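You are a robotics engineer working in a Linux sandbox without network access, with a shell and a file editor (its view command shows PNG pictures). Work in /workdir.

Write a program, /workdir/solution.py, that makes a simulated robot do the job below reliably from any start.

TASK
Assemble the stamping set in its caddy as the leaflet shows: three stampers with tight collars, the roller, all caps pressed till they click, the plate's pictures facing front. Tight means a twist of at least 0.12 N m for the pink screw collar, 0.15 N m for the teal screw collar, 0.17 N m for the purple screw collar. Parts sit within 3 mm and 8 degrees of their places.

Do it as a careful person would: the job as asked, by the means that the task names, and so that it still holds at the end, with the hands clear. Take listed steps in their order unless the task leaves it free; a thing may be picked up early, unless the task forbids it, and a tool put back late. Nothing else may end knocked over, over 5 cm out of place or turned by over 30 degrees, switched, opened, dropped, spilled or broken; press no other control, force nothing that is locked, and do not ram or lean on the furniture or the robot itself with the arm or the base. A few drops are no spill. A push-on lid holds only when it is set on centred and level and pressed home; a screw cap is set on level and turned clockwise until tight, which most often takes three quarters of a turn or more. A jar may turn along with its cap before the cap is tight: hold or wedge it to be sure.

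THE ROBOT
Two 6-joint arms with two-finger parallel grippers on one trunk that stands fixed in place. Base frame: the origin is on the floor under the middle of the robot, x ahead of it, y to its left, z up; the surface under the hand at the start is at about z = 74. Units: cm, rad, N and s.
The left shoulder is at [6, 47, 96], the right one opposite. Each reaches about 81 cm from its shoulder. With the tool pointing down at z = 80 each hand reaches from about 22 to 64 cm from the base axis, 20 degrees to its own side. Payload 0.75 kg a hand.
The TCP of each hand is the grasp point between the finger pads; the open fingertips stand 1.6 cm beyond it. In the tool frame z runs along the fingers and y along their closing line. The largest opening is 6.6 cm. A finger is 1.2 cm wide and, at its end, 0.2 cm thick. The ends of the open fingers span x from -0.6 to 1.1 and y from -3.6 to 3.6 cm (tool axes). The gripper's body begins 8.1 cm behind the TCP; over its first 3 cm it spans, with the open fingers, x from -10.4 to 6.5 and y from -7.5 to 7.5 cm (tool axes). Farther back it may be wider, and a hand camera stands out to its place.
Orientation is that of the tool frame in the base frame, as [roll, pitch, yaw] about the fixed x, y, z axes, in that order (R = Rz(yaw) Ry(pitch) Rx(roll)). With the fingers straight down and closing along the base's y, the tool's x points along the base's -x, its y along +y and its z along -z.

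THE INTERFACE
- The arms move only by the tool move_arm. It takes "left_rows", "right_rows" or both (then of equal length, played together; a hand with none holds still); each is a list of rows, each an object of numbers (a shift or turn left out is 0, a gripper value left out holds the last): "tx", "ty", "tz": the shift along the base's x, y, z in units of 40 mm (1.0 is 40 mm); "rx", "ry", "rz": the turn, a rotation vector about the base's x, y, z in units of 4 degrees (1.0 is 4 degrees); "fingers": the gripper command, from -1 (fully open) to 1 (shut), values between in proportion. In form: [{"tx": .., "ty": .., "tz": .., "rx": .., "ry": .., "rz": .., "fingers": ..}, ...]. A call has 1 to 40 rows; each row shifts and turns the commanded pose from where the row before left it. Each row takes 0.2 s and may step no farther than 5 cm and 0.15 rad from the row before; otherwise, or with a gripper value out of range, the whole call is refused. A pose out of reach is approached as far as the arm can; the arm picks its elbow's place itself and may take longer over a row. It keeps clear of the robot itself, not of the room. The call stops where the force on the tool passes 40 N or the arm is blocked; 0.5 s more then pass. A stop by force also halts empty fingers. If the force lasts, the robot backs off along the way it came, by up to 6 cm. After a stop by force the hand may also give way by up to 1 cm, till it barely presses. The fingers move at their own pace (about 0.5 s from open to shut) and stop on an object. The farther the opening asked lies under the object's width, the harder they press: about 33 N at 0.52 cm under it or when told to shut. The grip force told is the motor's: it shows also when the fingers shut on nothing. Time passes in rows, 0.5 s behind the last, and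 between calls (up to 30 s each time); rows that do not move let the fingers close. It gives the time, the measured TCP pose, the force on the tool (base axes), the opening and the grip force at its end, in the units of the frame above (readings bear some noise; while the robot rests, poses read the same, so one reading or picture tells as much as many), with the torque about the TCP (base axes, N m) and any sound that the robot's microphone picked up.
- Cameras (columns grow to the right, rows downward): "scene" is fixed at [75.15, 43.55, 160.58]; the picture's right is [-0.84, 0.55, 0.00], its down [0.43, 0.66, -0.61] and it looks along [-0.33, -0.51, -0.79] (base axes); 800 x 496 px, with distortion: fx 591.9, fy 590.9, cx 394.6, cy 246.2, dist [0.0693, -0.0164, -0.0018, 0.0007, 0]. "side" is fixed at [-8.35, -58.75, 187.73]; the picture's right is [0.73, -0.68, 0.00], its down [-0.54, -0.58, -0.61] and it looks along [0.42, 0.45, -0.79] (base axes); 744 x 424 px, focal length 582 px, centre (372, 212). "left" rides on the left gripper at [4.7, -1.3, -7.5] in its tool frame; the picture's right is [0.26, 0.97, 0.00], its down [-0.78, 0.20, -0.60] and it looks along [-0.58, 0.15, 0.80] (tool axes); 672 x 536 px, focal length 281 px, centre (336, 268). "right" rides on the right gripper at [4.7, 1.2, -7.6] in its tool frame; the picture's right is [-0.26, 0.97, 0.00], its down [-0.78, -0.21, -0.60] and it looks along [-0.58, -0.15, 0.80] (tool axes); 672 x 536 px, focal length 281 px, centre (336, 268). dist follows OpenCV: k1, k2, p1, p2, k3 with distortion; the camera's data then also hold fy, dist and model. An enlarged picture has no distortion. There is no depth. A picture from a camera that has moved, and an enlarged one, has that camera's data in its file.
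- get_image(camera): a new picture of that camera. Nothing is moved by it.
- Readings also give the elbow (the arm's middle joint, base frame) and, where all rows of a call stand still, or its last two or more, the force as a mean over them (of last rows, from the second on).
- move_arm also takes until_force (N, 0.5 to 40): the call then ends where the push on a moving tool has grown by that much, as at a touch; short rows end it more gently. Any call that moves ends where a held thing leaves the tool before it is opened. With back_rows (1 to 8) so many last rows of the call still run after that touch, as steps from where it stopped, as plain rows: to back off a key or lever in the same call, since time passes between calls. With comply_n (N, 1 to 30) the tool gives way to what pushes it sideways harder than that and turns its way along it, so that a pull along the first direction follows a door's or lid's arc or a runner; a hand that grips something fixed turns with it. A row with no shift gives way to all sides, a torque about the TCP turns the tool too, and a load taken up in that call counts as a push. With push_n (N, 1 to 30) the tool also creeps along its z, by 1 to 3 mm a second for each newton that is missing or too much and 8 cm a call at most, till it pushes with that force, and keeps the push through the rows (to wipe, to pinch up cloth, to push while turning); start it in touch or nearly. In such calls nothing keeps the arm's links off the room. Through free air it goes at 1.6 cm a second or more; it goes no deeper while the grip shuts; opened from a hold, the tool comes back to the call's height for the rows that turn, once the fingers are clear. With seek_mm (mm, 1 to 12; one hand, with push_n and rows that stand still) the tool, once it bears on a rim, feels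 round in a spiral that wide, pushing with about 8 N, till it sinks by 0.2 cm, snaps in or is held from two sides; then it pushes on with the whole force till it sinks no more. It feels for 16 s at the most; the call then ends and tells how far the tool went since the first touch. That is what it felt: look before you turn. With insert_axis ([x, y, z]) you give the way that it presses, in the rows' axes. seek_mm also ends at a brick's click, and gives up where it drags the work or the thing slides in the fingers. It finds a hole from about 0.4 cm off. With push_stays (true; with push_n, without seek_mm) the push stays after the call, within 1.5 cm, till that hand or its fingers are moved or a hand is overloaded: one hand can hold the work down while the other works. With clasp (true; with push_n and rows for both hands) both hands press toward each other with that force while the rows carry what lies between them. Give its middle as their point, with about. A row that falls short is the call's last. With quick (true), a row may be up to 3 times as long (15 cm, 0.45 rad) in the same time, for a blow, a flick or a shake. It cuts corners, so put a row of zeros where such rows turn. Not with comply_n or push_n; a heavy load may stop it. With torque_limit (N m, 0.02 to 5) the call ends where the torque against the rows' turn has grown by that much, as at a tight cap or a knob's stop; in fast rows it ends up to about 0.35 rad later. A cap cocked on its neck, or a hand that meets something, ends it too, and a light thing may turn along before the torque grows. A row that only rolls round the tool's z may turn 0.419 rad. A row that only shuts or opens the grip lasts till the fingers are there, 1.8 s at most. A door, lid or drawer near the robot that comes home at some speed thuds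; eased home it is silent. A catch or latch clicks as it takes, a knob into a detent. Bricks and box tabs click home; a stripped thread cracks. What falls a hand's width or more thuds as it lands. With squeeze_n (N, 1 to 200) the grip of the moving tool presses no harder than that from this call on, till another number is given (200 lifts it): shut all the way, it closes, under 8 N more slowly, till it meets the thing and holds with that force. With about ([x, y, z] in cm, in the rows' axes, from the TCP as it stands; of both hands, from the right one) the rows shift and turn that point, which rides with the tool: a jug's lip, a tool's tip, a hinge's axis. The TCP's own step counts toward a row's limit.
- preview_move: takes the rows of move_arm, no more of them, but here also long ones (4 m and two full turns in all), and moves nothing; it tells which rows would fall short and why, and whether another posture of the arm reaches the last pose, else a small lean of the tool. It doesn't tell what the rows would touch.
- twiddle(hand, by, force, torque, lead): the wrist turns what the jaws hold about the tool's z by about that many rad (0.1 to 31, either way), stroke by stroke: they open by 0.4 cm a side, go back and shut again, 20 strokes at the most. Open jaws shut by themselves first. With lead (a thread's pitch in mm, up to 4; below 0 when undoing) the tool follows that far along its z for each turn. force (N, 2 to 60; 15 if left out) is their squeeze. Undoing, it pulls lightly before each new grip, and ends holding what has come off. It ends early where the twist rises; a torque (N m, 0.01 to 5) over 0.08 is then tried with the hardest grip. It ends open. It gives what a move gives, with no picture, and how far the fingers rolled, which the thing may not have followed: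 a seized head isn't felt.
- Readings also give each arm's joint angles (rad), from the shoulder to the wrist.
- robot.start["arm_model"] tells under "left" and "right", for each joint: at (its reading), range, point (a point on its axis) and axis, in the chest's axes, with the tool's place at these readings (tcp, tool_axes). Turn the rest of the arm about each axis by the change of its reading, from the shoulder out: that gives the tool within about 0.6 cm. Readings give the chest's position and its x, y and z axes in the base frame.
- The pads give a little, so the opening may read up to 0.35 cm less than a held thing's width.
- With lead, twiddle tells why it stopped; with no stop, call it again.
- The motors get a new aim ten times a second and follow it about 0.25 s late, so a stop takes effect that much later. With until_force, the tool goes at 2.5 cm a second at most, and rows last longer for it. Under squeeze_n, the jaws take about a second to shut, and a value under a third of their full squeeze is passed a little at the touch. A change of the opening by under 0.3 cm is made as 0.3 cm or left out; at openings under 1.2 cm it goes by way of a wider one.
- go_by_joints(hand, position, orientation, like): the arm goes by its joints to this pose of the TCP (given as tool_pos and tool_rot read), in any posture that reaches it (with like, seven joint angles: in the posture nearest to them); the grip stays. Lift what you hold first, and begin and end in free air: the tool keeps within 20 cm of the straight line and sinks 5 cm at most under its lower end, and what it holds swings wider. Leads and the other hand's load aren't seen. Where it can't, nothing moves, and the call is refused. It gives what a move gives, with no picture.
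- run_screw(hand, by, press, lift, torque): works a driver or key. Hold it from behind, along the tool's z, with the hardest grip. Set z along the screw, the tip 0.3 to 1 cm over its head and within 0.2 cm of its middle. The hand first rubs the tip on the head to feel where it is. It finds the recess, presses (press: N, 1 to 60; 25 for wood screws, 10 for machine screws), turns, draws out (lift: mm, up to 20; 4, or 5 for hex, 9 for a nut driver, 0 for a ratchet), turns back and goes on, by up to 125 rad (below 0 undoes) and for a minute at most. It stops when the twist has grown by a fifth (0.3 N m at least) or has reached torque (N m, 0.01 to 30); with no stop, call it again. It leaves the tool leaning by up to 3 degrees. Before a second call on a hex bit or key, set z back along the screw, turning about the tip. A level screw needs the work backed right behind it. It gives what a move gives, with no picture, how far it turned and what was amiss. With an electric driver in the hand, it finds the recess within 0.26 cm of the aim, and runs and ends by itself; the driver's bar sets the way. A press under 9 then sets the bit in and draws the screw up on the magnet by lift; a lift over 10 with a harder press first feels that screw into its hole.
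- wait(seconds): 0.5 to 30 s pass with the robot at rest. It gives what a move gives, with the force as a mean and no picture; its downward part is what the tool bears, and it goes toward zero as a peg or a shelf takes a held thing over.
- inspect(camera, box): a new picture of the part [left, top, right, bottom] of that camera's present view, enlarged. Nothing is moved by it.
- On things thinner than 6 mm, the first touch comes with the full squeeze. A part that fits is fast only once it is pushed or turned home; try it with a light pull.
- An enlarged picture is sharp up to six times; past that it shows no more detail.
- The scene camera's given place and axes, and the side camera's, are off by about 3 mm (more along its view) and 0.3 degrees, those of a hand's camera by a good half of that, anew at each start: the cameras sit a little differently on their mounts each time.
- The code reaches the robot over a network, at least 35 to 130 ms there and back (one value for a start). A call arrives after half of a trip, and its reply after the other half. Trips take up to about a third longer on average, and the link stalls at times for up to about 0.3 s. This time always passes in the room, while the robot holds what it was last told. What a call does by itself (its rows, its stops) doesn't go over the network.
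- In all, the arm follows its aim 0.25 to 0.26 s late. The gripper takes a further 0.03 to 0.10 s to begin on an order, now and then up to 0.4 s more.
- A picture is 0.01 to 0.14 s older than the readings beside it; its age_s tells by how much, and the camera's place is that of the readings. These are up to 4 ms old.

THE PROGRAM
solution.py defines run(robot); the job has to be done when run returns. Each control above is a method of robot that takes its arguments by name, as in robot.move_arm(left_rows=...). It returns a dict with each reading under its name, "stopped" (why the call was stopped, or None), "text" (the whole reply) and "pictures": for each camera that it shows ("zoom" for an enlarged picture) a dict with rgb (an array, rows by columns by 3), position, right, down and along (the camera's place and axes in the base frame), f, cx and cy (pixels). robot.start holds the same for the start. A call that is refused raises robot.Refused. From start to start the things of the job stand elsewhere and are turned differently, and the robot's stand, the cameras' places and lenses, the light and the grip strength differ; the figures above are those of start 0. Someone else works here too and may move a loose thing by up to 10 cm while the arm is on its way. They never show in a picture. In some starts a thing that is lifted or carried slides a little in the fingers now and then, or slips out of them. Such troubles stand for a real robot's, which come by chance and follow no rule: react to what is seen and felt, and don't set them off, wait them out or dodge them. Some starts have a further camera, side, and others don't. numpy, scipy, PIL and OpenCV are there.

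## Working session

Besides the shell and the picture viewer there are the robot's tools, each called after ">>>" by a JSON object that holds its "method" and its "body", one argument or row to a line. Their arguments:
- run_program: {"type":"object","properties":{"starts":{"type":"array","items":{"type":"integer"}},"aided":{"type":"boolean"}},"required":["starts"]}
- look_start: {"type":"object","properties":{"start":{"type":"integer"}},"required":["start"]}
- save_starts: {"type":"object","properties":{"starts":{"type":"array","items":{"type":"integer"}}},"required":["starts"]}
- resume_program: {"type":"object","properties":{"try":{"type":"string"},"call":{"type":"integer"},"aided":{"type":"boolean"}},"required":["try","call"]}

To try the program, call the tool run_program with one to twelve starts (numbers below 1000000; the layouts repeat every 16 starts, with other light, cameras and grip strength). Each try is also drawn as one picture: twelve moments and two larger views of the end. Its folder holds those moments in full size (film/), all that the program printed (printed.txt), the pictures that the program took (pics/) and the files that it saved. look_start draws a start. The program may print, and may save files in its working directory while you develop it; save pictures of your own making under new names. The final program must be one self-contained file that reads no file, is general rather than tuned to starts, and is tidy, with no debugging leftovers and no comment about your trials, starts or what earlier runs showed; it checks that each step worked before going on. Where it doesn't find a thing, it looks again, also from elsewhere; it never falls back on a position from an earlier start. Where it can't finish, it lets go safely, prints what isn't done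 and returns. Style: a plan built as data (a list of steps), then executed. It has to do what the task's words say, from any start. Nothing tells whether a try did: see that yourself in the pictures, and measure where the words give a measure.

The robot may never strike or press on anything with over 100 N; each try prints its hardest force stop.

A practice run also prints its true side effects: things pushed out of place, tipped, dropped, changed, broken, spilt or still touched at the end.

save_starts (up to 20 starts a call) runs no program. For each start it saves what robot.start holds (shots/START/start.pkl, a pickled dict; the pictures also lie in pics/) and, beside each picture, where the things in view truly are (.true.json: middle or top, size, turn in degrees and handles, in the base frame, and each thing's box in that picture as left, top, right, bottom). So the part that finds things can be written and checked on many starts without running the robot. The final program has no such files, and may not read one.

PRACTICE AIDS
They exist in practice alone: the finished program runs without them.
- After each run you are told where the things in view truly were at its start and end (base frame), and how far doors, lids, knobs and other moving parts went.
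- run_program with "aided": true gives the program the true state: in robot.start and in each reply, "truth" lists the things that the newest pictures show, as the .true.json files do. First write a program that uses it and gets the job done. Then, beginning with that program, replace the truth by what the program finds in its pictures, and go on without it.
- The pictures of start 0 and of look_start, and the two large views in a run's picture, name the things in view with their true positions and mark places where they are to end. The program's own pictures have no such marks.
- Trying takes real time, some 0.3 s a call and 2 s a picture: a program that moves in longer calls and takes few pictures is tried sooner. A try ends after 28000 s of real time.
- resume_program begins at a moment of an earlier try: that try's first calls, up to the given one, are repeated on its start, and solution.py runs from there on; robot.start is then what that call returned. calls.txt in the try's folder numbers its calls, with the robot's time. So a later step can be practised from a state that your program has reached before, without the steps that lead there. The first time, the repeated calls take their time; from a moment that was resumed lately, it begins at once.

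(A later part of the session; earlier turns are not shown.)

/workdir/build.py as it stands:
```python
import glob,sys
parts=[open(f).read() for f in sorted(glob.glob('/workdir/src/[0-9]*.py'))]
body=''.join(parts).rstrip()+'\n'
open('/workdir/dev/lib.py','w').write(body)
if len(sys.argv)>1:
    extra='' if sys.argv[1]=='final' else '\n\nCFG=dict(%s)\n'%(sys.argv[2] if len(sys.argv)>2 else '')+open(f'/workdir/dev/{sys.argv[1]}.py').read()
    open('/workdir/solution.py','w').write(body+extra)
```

```bash
cd /workdir; cat src/70_work.py
```

```text
# ---------------------------------------------------------------- the plan

@dataclass(frozen=True)
class Step:
    """What to do with a part of a unit; within a stage, the units may go in any order.

    The part's foot is to be at the seat, in the caddy's frame; it first meets its base (or the caddy)
    higher by entry. Twist is the least that counts as tight, in N m.
    """
    stage: int
    unit: str
    action: str
    part: str
    base: str = None
    seat: tuple = (0, 0, 0)
    entry: float = 0.0
    twist: float = 0.0

    def __str__(self):
        return f"{self.action.replace('_', ' ')} the {self.part}"


STAMPERS = {'purple': 0.17, 'teal': 0.15, 'pink': 0.12}
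THREAD_PITCH, THREAD_LENGTH = 0.2, 0.55
PLAN = [
    *(Step(1, colour, 'put', f'{colour} barrel', None, (*SOCKETS[colour], -1.6), 1.6) for colour in STAMPERS),
    *(Step(2, colour, 'put', f'{colour} jelly', f'{colour} barrel', (*SOCKETS[colour], 2.8), 0.8) for colour in STAMPERS),
    *(step for colour, twist in STAMPERS.items() for step in (
        Step(3, colour, 'put', f'{colour} collar', f'{colour} barrel', (*SOCKETS[colour], 2.8 + THREAD_LENGTH), 0.85),
        Step(3, colour, 'tighten', f'{colour} collar', f'{colour} barrel', (*SOCKETS[colour], 2.8), twist=twist))),
    *(step for colour in STAMPERS for step in (
        Step(4, colour, 'put', f'{colour} cap', f'{colour} collar', (*SOCKETS[colour], 4.08), 0.9),
        Step(4, colour, 'press', f'{colour} cap', f'{colour} collar', (*SOCKETS[colour], 3.91)))),
    Step(5, 'roller', 'put', 'handle', None, (*SOCKETS['yellow'], -2.0), 2.0),
    Step(6, 'roller', 'put', 'roll', 'handle', (*SOCKETS['yellow'], 3.9), 5.7),
    Step(6, 'roller', 'put', 'end cap', 'handle', (*SOCKETS['yellow'], 9.0), 0.6),
    Step(6, 'roller', 'press', 'end cap', 'handle', (*SOCKETS['yellow'], 8.9)),
    Step(7, 'plate', 'put', 'plate', None, (*SLOT_MIDDLE, -SLOT_DEPTH), SLOT_DEPTH),
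    Step(7, 'plate', 'push_home', 'plate', None, (*SLOT_MIDDLE, -SLOT_DEPTH)),
]
MOST_TRIES, MOST_SLIDE = 9, 0.7
SQUEEZES = {'jelly': 15, 'cap': 20, 'roll': 20}
PRESSING_FORCES = (8, 14, 19, 24, 28, 32)
# The height over its seat from which a part that is let go settles by itself.
SETTLES_FROM = {'barrel': 1.25, 'jelly': 0.5, 'collar': 0.65, 'cap': 0.32, 'roll': 1.0}
# The plate is drawn this far toward the hand's shoulder as it enters its slot.
PLATE_SWEEP = 0.45
# It is guided home between fingers this far apart, once it is this deep in the slot.
GUIDING_GAP, GUIDED_FROM = 0.6, 0.65
# Where to aim, try by try: beyond the seat as the hand's camera sees it, to its left, and a barrel's spin.
CORRECTIONS = ((0, 0, 0), (-0.1, 0, 0), (0.14, 0, 0), (0, 0.14, 0.1), (0, -0.14, -0.1), (-0.22, 0, 0), (0.28, 0, 0),
               (0, 0, 0.5))


# ---------------------------------------------------------------- the work

class Assembler(Rig):
    """Carries out the steps."""

    def __init__(self, robot):
        super().__init__(robot)
        self.done, self.tries = set(), Counter()
        self.turned, self.fast, self.misfits = {}, set(), set()

    def stack(self, spot, but=None):
        return tuple(part for part in self.scene.standing([but]) if part.placed and norm((part.middle - spot)[:2]) < 2)

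    def seat_of(self, step):
        return self.scene.caddy @ shift(step.seat)

    def seats_for(self, step):
        """The ways to set a part in. Far away, the plate is set in a little, leaning toward the robot, and slides home."""
        seat = self.seat_of(step)
        seats = [Place(seat, step.entry, self.stack(seat[:3, 3]), is_seat=True)]
        if step.part == 'plate':
            seats += [Place(leaning_in_slot(seat, lean, depth), depth, value=3 * (SLOT_DEPTH - depth), is_seat=True)
                      for lean, depth in ((2.5, 1.5), (5, 1.3), (7, 1.1), (8.5, 0.95))]
        return seats

    def sits(self, step):
        """Whether a part, as last seen, is in its seat. One that was screwed or clicked on is not taken off again."""
        part, seat = self.scene.parts[step.part], self.seat_of(step)
        if part in self.fast or self.turned.get(part, 0) > np.pi:
            return part.shape.alike(seat, part.pose)
        off, tilt = part.middle - part.shape.middle_at(seat), angle_between(part.pose[:3, 2], Z)
        most_tilt = rad(4 if step.action == 'press' else 8)
        return norm(off[:2]) < (0.6 if step.base else 0.45) and abs(off[2]) < 0.3 and tilt < most_tilt

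    @staticmethod
    def grips(hand, grip):
        return -0.5 - abs(grip.skew) < hand.opening - grip.width < 0.35 + 4 * abs(grip.skew) and hand.opening > 0.04

    def check_grip(self, hand, grip):
        if not self.grips(hand, grip):
            raise Trouble(f'the fingers are {hand.opening:.1f} cm apart and do not hold the part')

    @staticmethod
    def check_hold(hand, place):
        if place.is_seat and (hand.slide > MOST_SLIDE or hand.hold_in_doubt):
            raise Trouble(f'the {hand.part.name} has slid in the fingers')

    def let_go(self, hand, grip, rise):
        hand.relax()
        hand.set_fingers(opening_for(grip))
        hand.part = None
        hand.rise(rise)

    def approach(self, route):
        """Brings a hand over a loose part and measures it from there; gives the grasp."""
        part = route.part
        for attempt in range(5):
            grasp = route.choose_grasp()
            hand, seen = grasp.hand, part.pose
            self.travel(hand, lookout(grasp.tool, grasp.rise + 2))
            hand.set_fingers(opening_for(grasp.grip))
            self.locate(hand, part)
            if not part.shape.alike(seen, part.pose):
                continue
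            better = route.choose_grasp()
            if better.hand is hand and norm(twist_to(hand.pose, better.tool)[3:]) < 0.5:
                grasp, seen = better, part.pose
            elif attempt < 2:
                continue
            hand.set_fingers(opening_for(grasp.grip))
            hand.land(shift(grasp.rise * Z) @ grasp.tool, tolerance=0.12, tries=2)
            self.locate(hand, part)
            if part.shape.alike(seen, part.pose):
                return replace(grasp, tool=part.shape.carry_along(grasp.tool, seen, part.pose))
            hand.rise(2.0)
        raise Trouble(f'the {part.name} looks different each time')

    def pick(self, part, grasp, origin):
        """Takes up a part and measures how it sits in the fingers. A jelly is not to be held by its flange."""
        hand, grip = grasp.hand, grasp.grip
        for higher in (0.0, 0.3, 0.6):
            if higher:
                hand.set_fingers(opening_for(grip))
            self.come_down(hand, shift(higher * part.pose[:3, 2]) @ grasp.tool, grasp.rise)
            hand.set_fingers(0.0, SQUEEZES.get(part.shape.kind, FULL_SQUEEZE))
            if part.shape.kind != 'jelly' or not 0.02 < hand.opening - grip.width < 0.4:
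                break
        self.check_grip(hand, grip)
        hold = inv(hand.pose) @ part.pose
        hand.part, hand.hold = part, shift(-(hold @ np.r_[0, grip.aside, grip.height, 1])[1] * Y) @ hold
        hand.bumped, part.tumbled = False, False
        self.fast.discard(part)
        self.misfits.discard(part)
        self.turned.pop(part, None)
        self.measure_held(hand, self.look(hand), grounded=True)
        hand.glide(shift((origin.entry + 2.0) * Z) @ hand.pose, 0.6)
        self.check_grip(hand, grip)
        self.measure_held(hand, self.look(hand))

    def drag(self, part, grasp, move, pose):
        """Draws a part that is barely within reach over the ground, so that it cannot drop from so poor a grasp."""
        hand = grasp.hand
        self.come_down(hand, grasp.tool, grasp.rise)
        hand.set_fingers(0.0, SQUEEZES.get(part.shape.kind, FULL_SQUEEZE))
        self.check_grip(hand, grasp.grip)
        goal, part.tumbled = move @ hand.pose, True
        hand.rise(DRAG_HEIGHT)
        hand.glide(goal, 0.5)
        hand.rise(-DRAG_HEIGHT)
        part.pose = pose
        self.let_go(hand, grasp.grip, grasp.rise)

    @staticmethod
    def come_down(hand, tool, rise):
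        """Brings the open fingers down round a part."""
        hand.land(shift(rise * Z) @ tool, tolerance=0.12, tries=2)
        hand.glide(shift(0.5 * Z) @ tool, 0.6)
        miss = apply(hand.pose, PAD[None])[0] - apply(tool, PAD[None])[0] - 0.5 * Z
        if miss[2] > 0.6:
            raise Trouble('the fingers have met something on the way down')
        hand.glide(shift(-miss) @ tool, 0.3)

    def stray(self, view, part, height):
        """How far a placed part's axis is off at this height; where the caddy shows, small readings are noise."""
        sighting = self.finder.fit_standing(view, part, part.pose)
        on_axis = np.r_[part.pose[:2, 3], height]
        off = (apply(sighting.pose @ inv(part.pose), on_axis[None])[0] - on_axis) * [1, 1, 0]
        return off * (sighting.support > 0.45) * (ramp(norm(off), 0.2, 0.45) if view.registered else 1.0)

    def line_up(self, hand, place, aim, base):
        """Holds the part just over its place, as the hand's camera sees both; gives the goal, or None if it is not reached."""
        for attempt in range(6):
            view = self.look(hand)
            self.measure_held(hand, view)
            self.check_hold(hand, place)
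            goal = shift(self.stray(view, base, aim[2, 3])) @ aim if base else aim
            over = shift((place.entry + 0.45) * Z) @ goal
            error = twist_to(over, hand.part.pose)
            loosely = 1 + 0.3 * attempt if place.entry else 5
            if attempt and norm(error[:2]) < 0.06 * loosely and abs(error[2]) < 0.2 * loosely and norm(error[3:]) < 0.03 * loosely:
                return goal
            if attempt < 5:
                hand.land(over @ inv(hand.hold), hand.hold[:3, 3], tolerance=0.05 if place.entry else 0.3)
        return goal if norm(error[:2]) < 0.4 or not place.entry else None

    @staticmethod
    def lower(hand, goal, height, twist=0.0, push=0.0):
        """Lowers the held part in one smooth move, turning it clockwise; gives the height over its goal that it comes to."""
        top = (hand.pose_at(hand.intent) @ hand.hold)[2, 3] - goal[2, 3]
        heights, angles = np.linspace((top, 0), (height, twist), 7)[1:].T
        hand.follow(hand.joints_for(shift(heights[:, None] * Z) @ goal @ turn(Z, -angles) @ inv(hand.hold)), 0.3, 0.04, push)
        return (hand.pose @ hand.hold)[2, 3] - goal[2, 3]

    @staticmethod
    def yielded(hand, goal):
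        """The goal, shifted to lie right under the held part."""
        return shift(((hand.pose @ hand.hold)[:3, 3] - goal[:3, 3]) * [1, 1, 0]) @ goal

    def room_to_turn(self, hand, pose):
        """How far the hand can turn the part that it holds clockwise from this pose."""
        angles, axis = rad(np.arange(5, 91, 5)), pose[:3, 3]
        tools = shift(axis) @ turn(Z, -angles) @ shift(-axis) @ pose @ inv(hand.hold)
        costs = station_cost(self.scene, hand, tools, hand.opening + FINGER_ROOM, 3.0, self.stack(axis), hand.part)
        costs[(hand.model.solve(tools)[:, 1] > SUPPLE_SHOULDER) & (angles > rad(20))] = np.inf
        return max(angles[np.isfinite(np.cumsum(costs))], default=0.0)

    def insert(self, hand, place, goal):
        """Lowers the held part a little way in and, while it follows, on to its goal; gives its height over that.

        A collar is turned meanwhile, which lets it slip over the jelly. Once a part is in, the hand yields to its guide.
        """
        twist = 0.4 * self.room_to_turn(hand, goal) if place.is_seat and hand.part.shape.kind == 'collar' else 0.0
        most_lag = 0.35
        for height in (*np.arange(place.entry - 0.55, 0.2, -0.8), -0.1):
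            reached = self.lower(hand, goal, height, twist)
            if twist and reached - height > most_lag and reached > SETTLES_FROM['collar']:
                hand.relax()
                return self.lower(hand, goal @ turn(Z, -twist), reached - 0.15, twist, push=8.0)
            if reached - height > most_lag:
                break
            goal = self.yielded(hand, goal) @ turn(Z, -twist)
            most_lag, twist = 0.5, 0.7 * twist
        return reached

    def sweep_in(self, hand, place, goal, sweep):
        """Lowers the plate into its slot, drawing it along by the sweep lest it jam; gives its height over its goal."""
        self.lower(hand, goal, place.entry - 0.45)
        reached = self.lower(hand, shift(sweep) @ goal, place.entry - 1.0)
        if reached < place.entry - 0.6:
            reached = self.lower(hand, self.yielded(hand, goal), -0.1)
        return reached

    def guide_home(self, hand, step):
        """Lets the plate slide down its slot between the barely opened fingers, which stand it upright."""
        hand.relax()
        hand.set_fingers(GUIDING_GAP)
        seat, start = self.seat_of(step), hand.pose
        across = apply(inv(seat) @ start, PAD[None])[0, 0]
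        for sway in (0.05, -0.15):
            hand.glide(shift((sway - across) * seat[:3, 0]) @ start, 0.2)

    def offer(self, route, step, grasp, places, correction):
        """Tries once to set the held part in the best of these places; gives that place, or None if the part is held up."""
        hand, part, (beyond, left, spin) = grasp.hand, route.part, correction
        place, goal = route.choose_place(hand, grasp.grip, places)
        if place is None:
            place, goal = places[-1], grasp.tool @ hand.hold
            lowest = apply(np.array([place.pose, goal]), part.shape.points)[..., 2].min(1)
            goal = shift((lowest[0] - lowest[1]) * Z) @ goal
        self.check_hold(hand, place)
        tool = goal @ inv(hand.hold)
        self.travel(hand, shift((place.entry + 2.0) * Z) @ tool)
        ahead = unit((tool[:3, :3] @ (PAD - hand.model.mount[:3, 3])) * [1, 1, 0])
        slotting = place.is_seat and part.shape.kind == 'plate'
        sweep = slotting * PLATE_SWEEP * place.pose[:3, 1] * np.sign(place.pose[:3, 1] @ (hand.model.shoulder - goal[:3, 3]))
        aim = nudge(goal, np.r_[beyond * ahead + left * np.cross(Z, ahead) - sweep / 2, spin * Z * (part.shape.kind == 'barrel')])
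        goal = self.line_up(hand, place, aim, self.scene.parts.get(step.base) if place.is_seat else None)
        if goal is None:
            return None
        self.caddy_touched |= place.is_seat
        height = self.sweep_in(hand, place, goal, sweep) if slotting else self.insert(hand, place, goal)
        if slotting and place.entry - height > GUIDED_FROM:
            self.guide_home(hand, step)
            return place
        if height < SETTLES_FROM.get(part.shape.kind, 0.3) or not place.entry:
            return place
        hand.bumped = True
        hand.relax()
        hand.glide(shift((place.entry + 1.5 - height) * Z) @ hand.pose, 0.6)
        return None

    def set_down(self, route, step, grasp, places):
        """Sets the held part down, aiming a little differently each time that it is held up; a second stop ends it."""
        hand, stopped_before = grasp.hand, False
        for correction in CORRECTIONS:
            self.check_grip(hand, grasp.grip)
            try:
                if place := self.offer(route, step, grasp, places, correction):
                    return place
            except Stopped:
                if stopped_before or not self.grips(hand, grasp.grip):
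                    raise
                stopped_before = hand.bumped = True
                hand.rise(2.0)
            self.measure_held(hand, self.look(hand))
        raise Trouble(f'the {route.part.name} does not go in')

    def deliver(self, route, step, grasp, origin):
        """Sets the held part in its seat, or down for another grasp; if that fails, back where it came from."""
        hand, part = grasp.hand, route.part
        places = [place for place in route.places if not place.is_seat or abs(grasp.grip.skew) < MOST_SKEW]
        try:
            place = self.set_down(route, step, grasp, places + [origin])
        except Trouble:
            if self.grips(hand, grasp.grip):
                hand.rise(2.0)
                self.set_down(route, step, grasp, [origin])
            raise
        part.pose, part.placed = hand.pose @ hand.hold, place.is_seat
        if place.is_seat and part.shape.kind == 'collar':
            self.start_thread(hand, part)
        self.let_go(hand, grasp.grip, route.rise(place, grasp.grip))

    def put(self, step):
        part = self.scene.parts[step.part]
        if part.placed:
            return
        if part.pose is None:
            raise Trouble(f'the {part.name} is not to be seen')
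        route = Route(self.scene, self.hands, part, self.seats_for(step))
        for _ in range(7):
            grasp = self.approach(route)
            if self.sits(step) and part not in self.misfits:
                return self.count_as_placed(step)
            if dragging := route.choose_drag(grasp):
                self.drag(part, grasp, *dragging)
                continue
            origin = route.origin()
            self.pick(part, grasp, origin)
            part.expect_at(self.seat_of(step))
            with self.listening(part):
                self.deliver(route, step, grasp, origin)
            if part.placed:
                return self.count_as_placed(step) if part.shape.kind == 'plate' else self.check_seated(grasp.hand, step)
        raise Trouble(f'the {part.name} could not be brought to its place')

    def clicked(self, since):
        return any('snap' in sound for sound in self.link.sounds[since:])

    @contextmanager
    def listening(self, part):
        """Counts a cap as fast if it clicks meanwhile, whatever else happens."""
        heard = len(self.link.sounds)
        try:
            yield
        finally:
            if part.shape.kind == 'cap' and self.clicked(heard):
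                self.fast.add(part)

    def count_as_placed(self, step):
        part = self.scene.parts[step.part]
        part.pose, part.placed = make_pose(self.seat_of(step)[:3, 3], set_upright(part.pose)), True

    def inspect(self, step):
        """Takes a view of a seat from the front."""
        top = self.seat_of(step)[:3, 3] + SHAPES[step.part].height * Z
        hand, tool = choose_press(self.scene, self.hands, top + 2 * Z, self.stack(top), facing=1.5)
        self.travel(hand, lookout(tool, 3.0))
        hand.set_fingers(FULL_OPENING)
        return self.look(hand)

    def measure_seated(self, view, step):
        """Measures a part that should stand in its seat; tells whether it shows there."""
        part = self.scene.parts[step.part]
        self.count_as_placed(step)
        sighting = self.finder.fit_berthed(view, part, part.pose)
        if sighting.support > 0.45:
            part.pose = sighting.pose
        return max(sighting.score, sighting.support) >= LEAST_SCORE

    def check_seated(self, hand, step):
        """Looks whether a part stands in its seat and, if it does not seem to, once more from the front."""
        part = self.scene.parts[step.part]
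        self.count_as_placed(step)
        hand.glide(hand.pose_at(hand.intent) @ shift(-1.0 * Z))
        if not (self.measure_seated(self.look(hand), step) and self.sits(step)):
            self.count_as_placed(step)
            if not self.measure_seated(self.inspect(step), step):
                raise Trouble(f'the {part.name} does not show in its place')
            if not self.sits(step):
                self.undo(part)
                raise Trouble(f'the {part.name} does not sit right')
        self.count_as_placed(step)

    def turn_about(self, hand, start, axis, angles):
        """Turns the hand clockwise from its start pose about the vertical through the axis, following the thread."""
        screwing = shift(axis - THREAD_PITCH * angles[:, None] / (2 * np.pi) * Z) @ turn(Z, -angles) @ shift(-axis)
        hand.follow(hand.joints_for(screwing @ start), 2.0, 0.1, push=2)

    def start_thread(self, hand, collar):
        """Gives a collar that has just been set on its first turn, as far as the hand has room."""
        self.turned[collar] = min(self.room_to_turn(hand, collar.pose), rad(45))
        self.turn_about(hand, hand.pose, collar.pose[:3, 3], np.linspace(0, self.turned[collar], 10)[1:])

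    @staticmethod
    def resistance(hand):
        """The twist, in N m, that works against a clockwise turn."""
        return -hand.reading('moment') @ hand.pose[:3, 2]

    def stroke(self, hand, collar, axis, sweep, target):
        """Turns a gripped collar by up to the sweep, the slower the nearer the thread's end; tells whether it is tight."""
        start, angle, firm = hand.pose, 0.0, 0.0
        while angle < sweep - 0.01:
            turns = self.turned[collar] / (2 * np.pi)
            step = min(rad(3 if firm else 45 if turns < 2.2 else 15 if turns < 2.8 else 7.5), sweep - angle)
            self.turn_about(hand, start, axis, np.linspace(angle, angle + step, 7)[1:])
            angle, self.turned[collar] = angle + step, self.turned[collar] + step
            resistance = self.resistance(hand)
            if resistance > target + (0.0 if firm else 0.15):
                return True
            firm = firm + step if resistance > 0.11 else 0.0
            if firm > rad(35) and resistance > 0.7 * target:
                return True
        return False

    def tighten(self, step):
        collar = self.scene.parts[step.part]
        if collar in self.fast:
            return
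        self.turned.setdefault(collar, 0.0)
        grip, stack = Grip(0.7, 2 * collar.shape.radius), self.stack(collar.middle)
        axis = self.seat_of(step)[:3, 3]
        hand, first, sweep = choose_stroke(self.scene, self.hands, axis + (grip.height + 0.2) * Z, opening_for(grip), stack)
        self.travel(hand, lookout(first, 4.5))
        hand.set_fingers(opening_for(grip))
        self.look(hand)
        hand.land(shift(2.5 * Z) @ first, tolerance=0.12, tries=2)
        centring = self.stray(self.look(hand), collar, axis[2])
        axis, first = axis + centring, shift(centring - 0.2 * Z) @ first
        for count in itertools.count():
            left = max(THREAD_LENGTH - THREAD_PITCH * self.turned[collar] / (2 * np.pi), 0)
            tool = shift(left * Z) @ first
            if count:
                back = shift(axis) @ turn(Z, np.linspace(-sweep, 0, 13)[1:]) @ shift(-axis) @ tool
                hand.follow(hand.joints_for(back))
            else:
                hand.glide(tool, 0.6)
            hand.restate()
            clockwise = np.r_[np.cross(-Z, tool[:3, 3] - axis), -Z] * rad(5)
            hand.land(tool, tolerance=0.15, tries=2, onward=clockwise)
            hand.set_fingers(0.0)
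            self.check_grip(hand, grip)
            self.caddy_touched = True
            tight = self.stroke(hand, collar, axis, sweep, 2 * step.twist + 0.05)
            hand.relax()
            hand.set_fingers(opening_for(grip))
            collar.pose = make_pose(axis + left * Z, collar.pose[:3, :3])
            if tight:
                self.fast.add(collar)
                break
            if self.turned[collar] > 5 * 2 * np.pi:
                raise Trouble(f'the {collar.name} does not come tight')
        hand.rise(3.0)
        self.check_seated(hand, step)

    def push_down(self, spot, point, forces, facing=0.0):
        """Pushes on a spot with this point of the shut fingers, harder and harder; gives the hand."""
        hand, tool = choose_press(self.scene, self.hands, spot, self.stack(spot), point, facing)
        heard = len(self.link.sounds)
        self.travel(hand, lookout(tool, 4.0))
        hand.set_fingers(0.0)
        self.look(hand)
        hand.land(shift(0.6 * Z) @ tool, point, tolerance=0.1, tries=3)
        self.caddy_touched = True
        hand.glide(shift(-0.15 * Z) @ tool, 0.3)
        with suppress(Stopped):
            for force in forces:
                if not self.clicked(heard) and norm(hand.reading('contact_force')) < 34:
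                    hand.follow([hand.intent], 0.5, push=force)
        hand.follow([hand.intent], 0.8)
        hand.rise(2.5)
        hand.set_fingers(FULL_OPENING)
        return hand

    def press(self, step):
        """Presses a cap till it clicks; one that has clicked as it was set on is pressed home all the same."""
        cap = self.scene.parts[step.part]
        top = apply(cap.pose, cap.shape.height * Z[None])[0]
        with self.listening(cap):
            hand = self.push_down(top, FINGERTIP, PRESSING_FORCES)
        if cap not in self.fast:
            self.undo(cap)
            self.misfits.add(cap)
            raise Trouble(f'the {cap.name} did not click')
        self.check_seated(hand, step)

    def push_home(self, step):
        """Measures the plate with the fixed cameras; while it is wedged in its slot, pushes its higher corner down."""
        plate, ends = self.scene.parts[step.part], np.array([-Y, Y])
        for force in (3, 6, 10, None):
            views, seat = sum(self.overview(), []), self.seat_of(step)
            sighting = max((self.finder.fit_wedged(view, plate, seat) for view in self.finder.best_views(views, plate.shape, seat)),
                           key=lambda s: s.score)
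            plate.pose = sighting.pose
            heights = apply(plate.pose, 3 * ends)[:, 2] - seat[2, 3]
            if sighting.score < LEAST_SCORE or angle_between(plate.pose[:3, 2], Z) > rad(18):
                break
            if heights.max() < 0.3:
                return self.count_as_placed(step)
            if force:
                self.push_down(apply(plate.pose, 2.2 * ends + plate.shape.height * Z)[heights.argmax()], FINGER_END, [force], 0.5)
        self.undo(plate)
        raise Trouble('the plate does not go home')

    def undo(self, part):
        """Counts a part as loose again, and the steps with it and those that build on it as open."""
        first, part.tumbled = next(step for step in PLAN if step.part == part.name), True
        for step in PLAN[PLAN.index(first):]:
            if step.unit == first.unit:
                self.done.discard(step)
                self.scene.parts[step.part].placed = False

    def back_off(self):
        """Opens the fingers and takes the hands clear."""
        for hand in self.hands:
            if hand.parked:
                continue
            if hand.part:
                hand.part.pose, hand.part.tumbled = hand.pose @ hand.hold, True
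                hand.part = None
            hand.relax()
            hand.set_fingers(min(hand.opening + FINGER_ROOM, FULL_OPENING))
            hand.rise(5.0)
            self.park(hand)

    def review(self):
        """Finds the loose parts anew. A placed part that does not show counts as loose only if it is found elsewhere."""
        groups, missing = self.overview(), {}
        for name in dict.fromkeys(step.unit for step in PLAN):
            parts = [self.scene.parts[step.part] for step in PLAN if step.unit == name and step.action == 'put']
            for part in reversed([part for part in parts if part.placed]):
                if self.finder.judge(sum(groups, []), part) > 0.3:
                    break
                missing[part], part.placed = part.pose, False
                part.expect_at(part.pose)
        self.survey(groups)
        strays = [part for part, pose in missing.items() if part.score > FAIR_SCORE and not part.shape.alike(pose, part.pose)]
        for part, pose in missing.items():
            if part not in strays:
                part.pose, part.placed = pose, True
        for part in strays:
            self.undo(part)

    def next_step(self):
        """The open step to take now: one that has failed waits for the others, and parts far away are fetched first."""
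        def urgency(step):
            part = self.scene.parts[step.part]
            far = part.pose is not None and min(norm(part.middle - hand.model.shoulder) for hand in self.hands) > FAR_AWAY
            return step.stage, self.tries[step], step.action == 'put', not far

        firsts = {}
        for step in PLAN:
            if step not in self.done:
                firsts.setdefault(step.unit, step)
        return min((step for step in firsts.values() if self.tries[step] < MOST_TRIES), key=urgency, default=None)

    def assemble(self):
        self.prepare()
        while step := self.next_step():
            self.tries[step] += 1
            try:
                getattr(self, step.action)(step)
                self.done.add(step)
                if self.next_step():
                    continue
            except SETBACKS as trouble:
                print(f'{step}: {trouble}')
            for recovery in (self.back_off, self.review):
                insist(recovery)


def insist(action):
    """Tries an action up to three times."""
    for _ in range(2):
        try:
            return action()
        except SETBACKS as trouble:
            print(trouble)
    return action()


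def run(robot):
    assembler = Assembler(robot)
    try:
        assembler.assemble()
    except SETBACKS as trouble:
        print(f'giving up: {trouble}')
    for step in PLAN:
        if step not in assembler.done:
            print(f'not done: {step}')
```

```bash
cd /workdir; python build.py final; python -c "import solution"; wc solution.py; cp solution.py tmp/solution_051.py; cp -r src tmp/src_051
```

```text
  2720  15858 136687 solution.py
```

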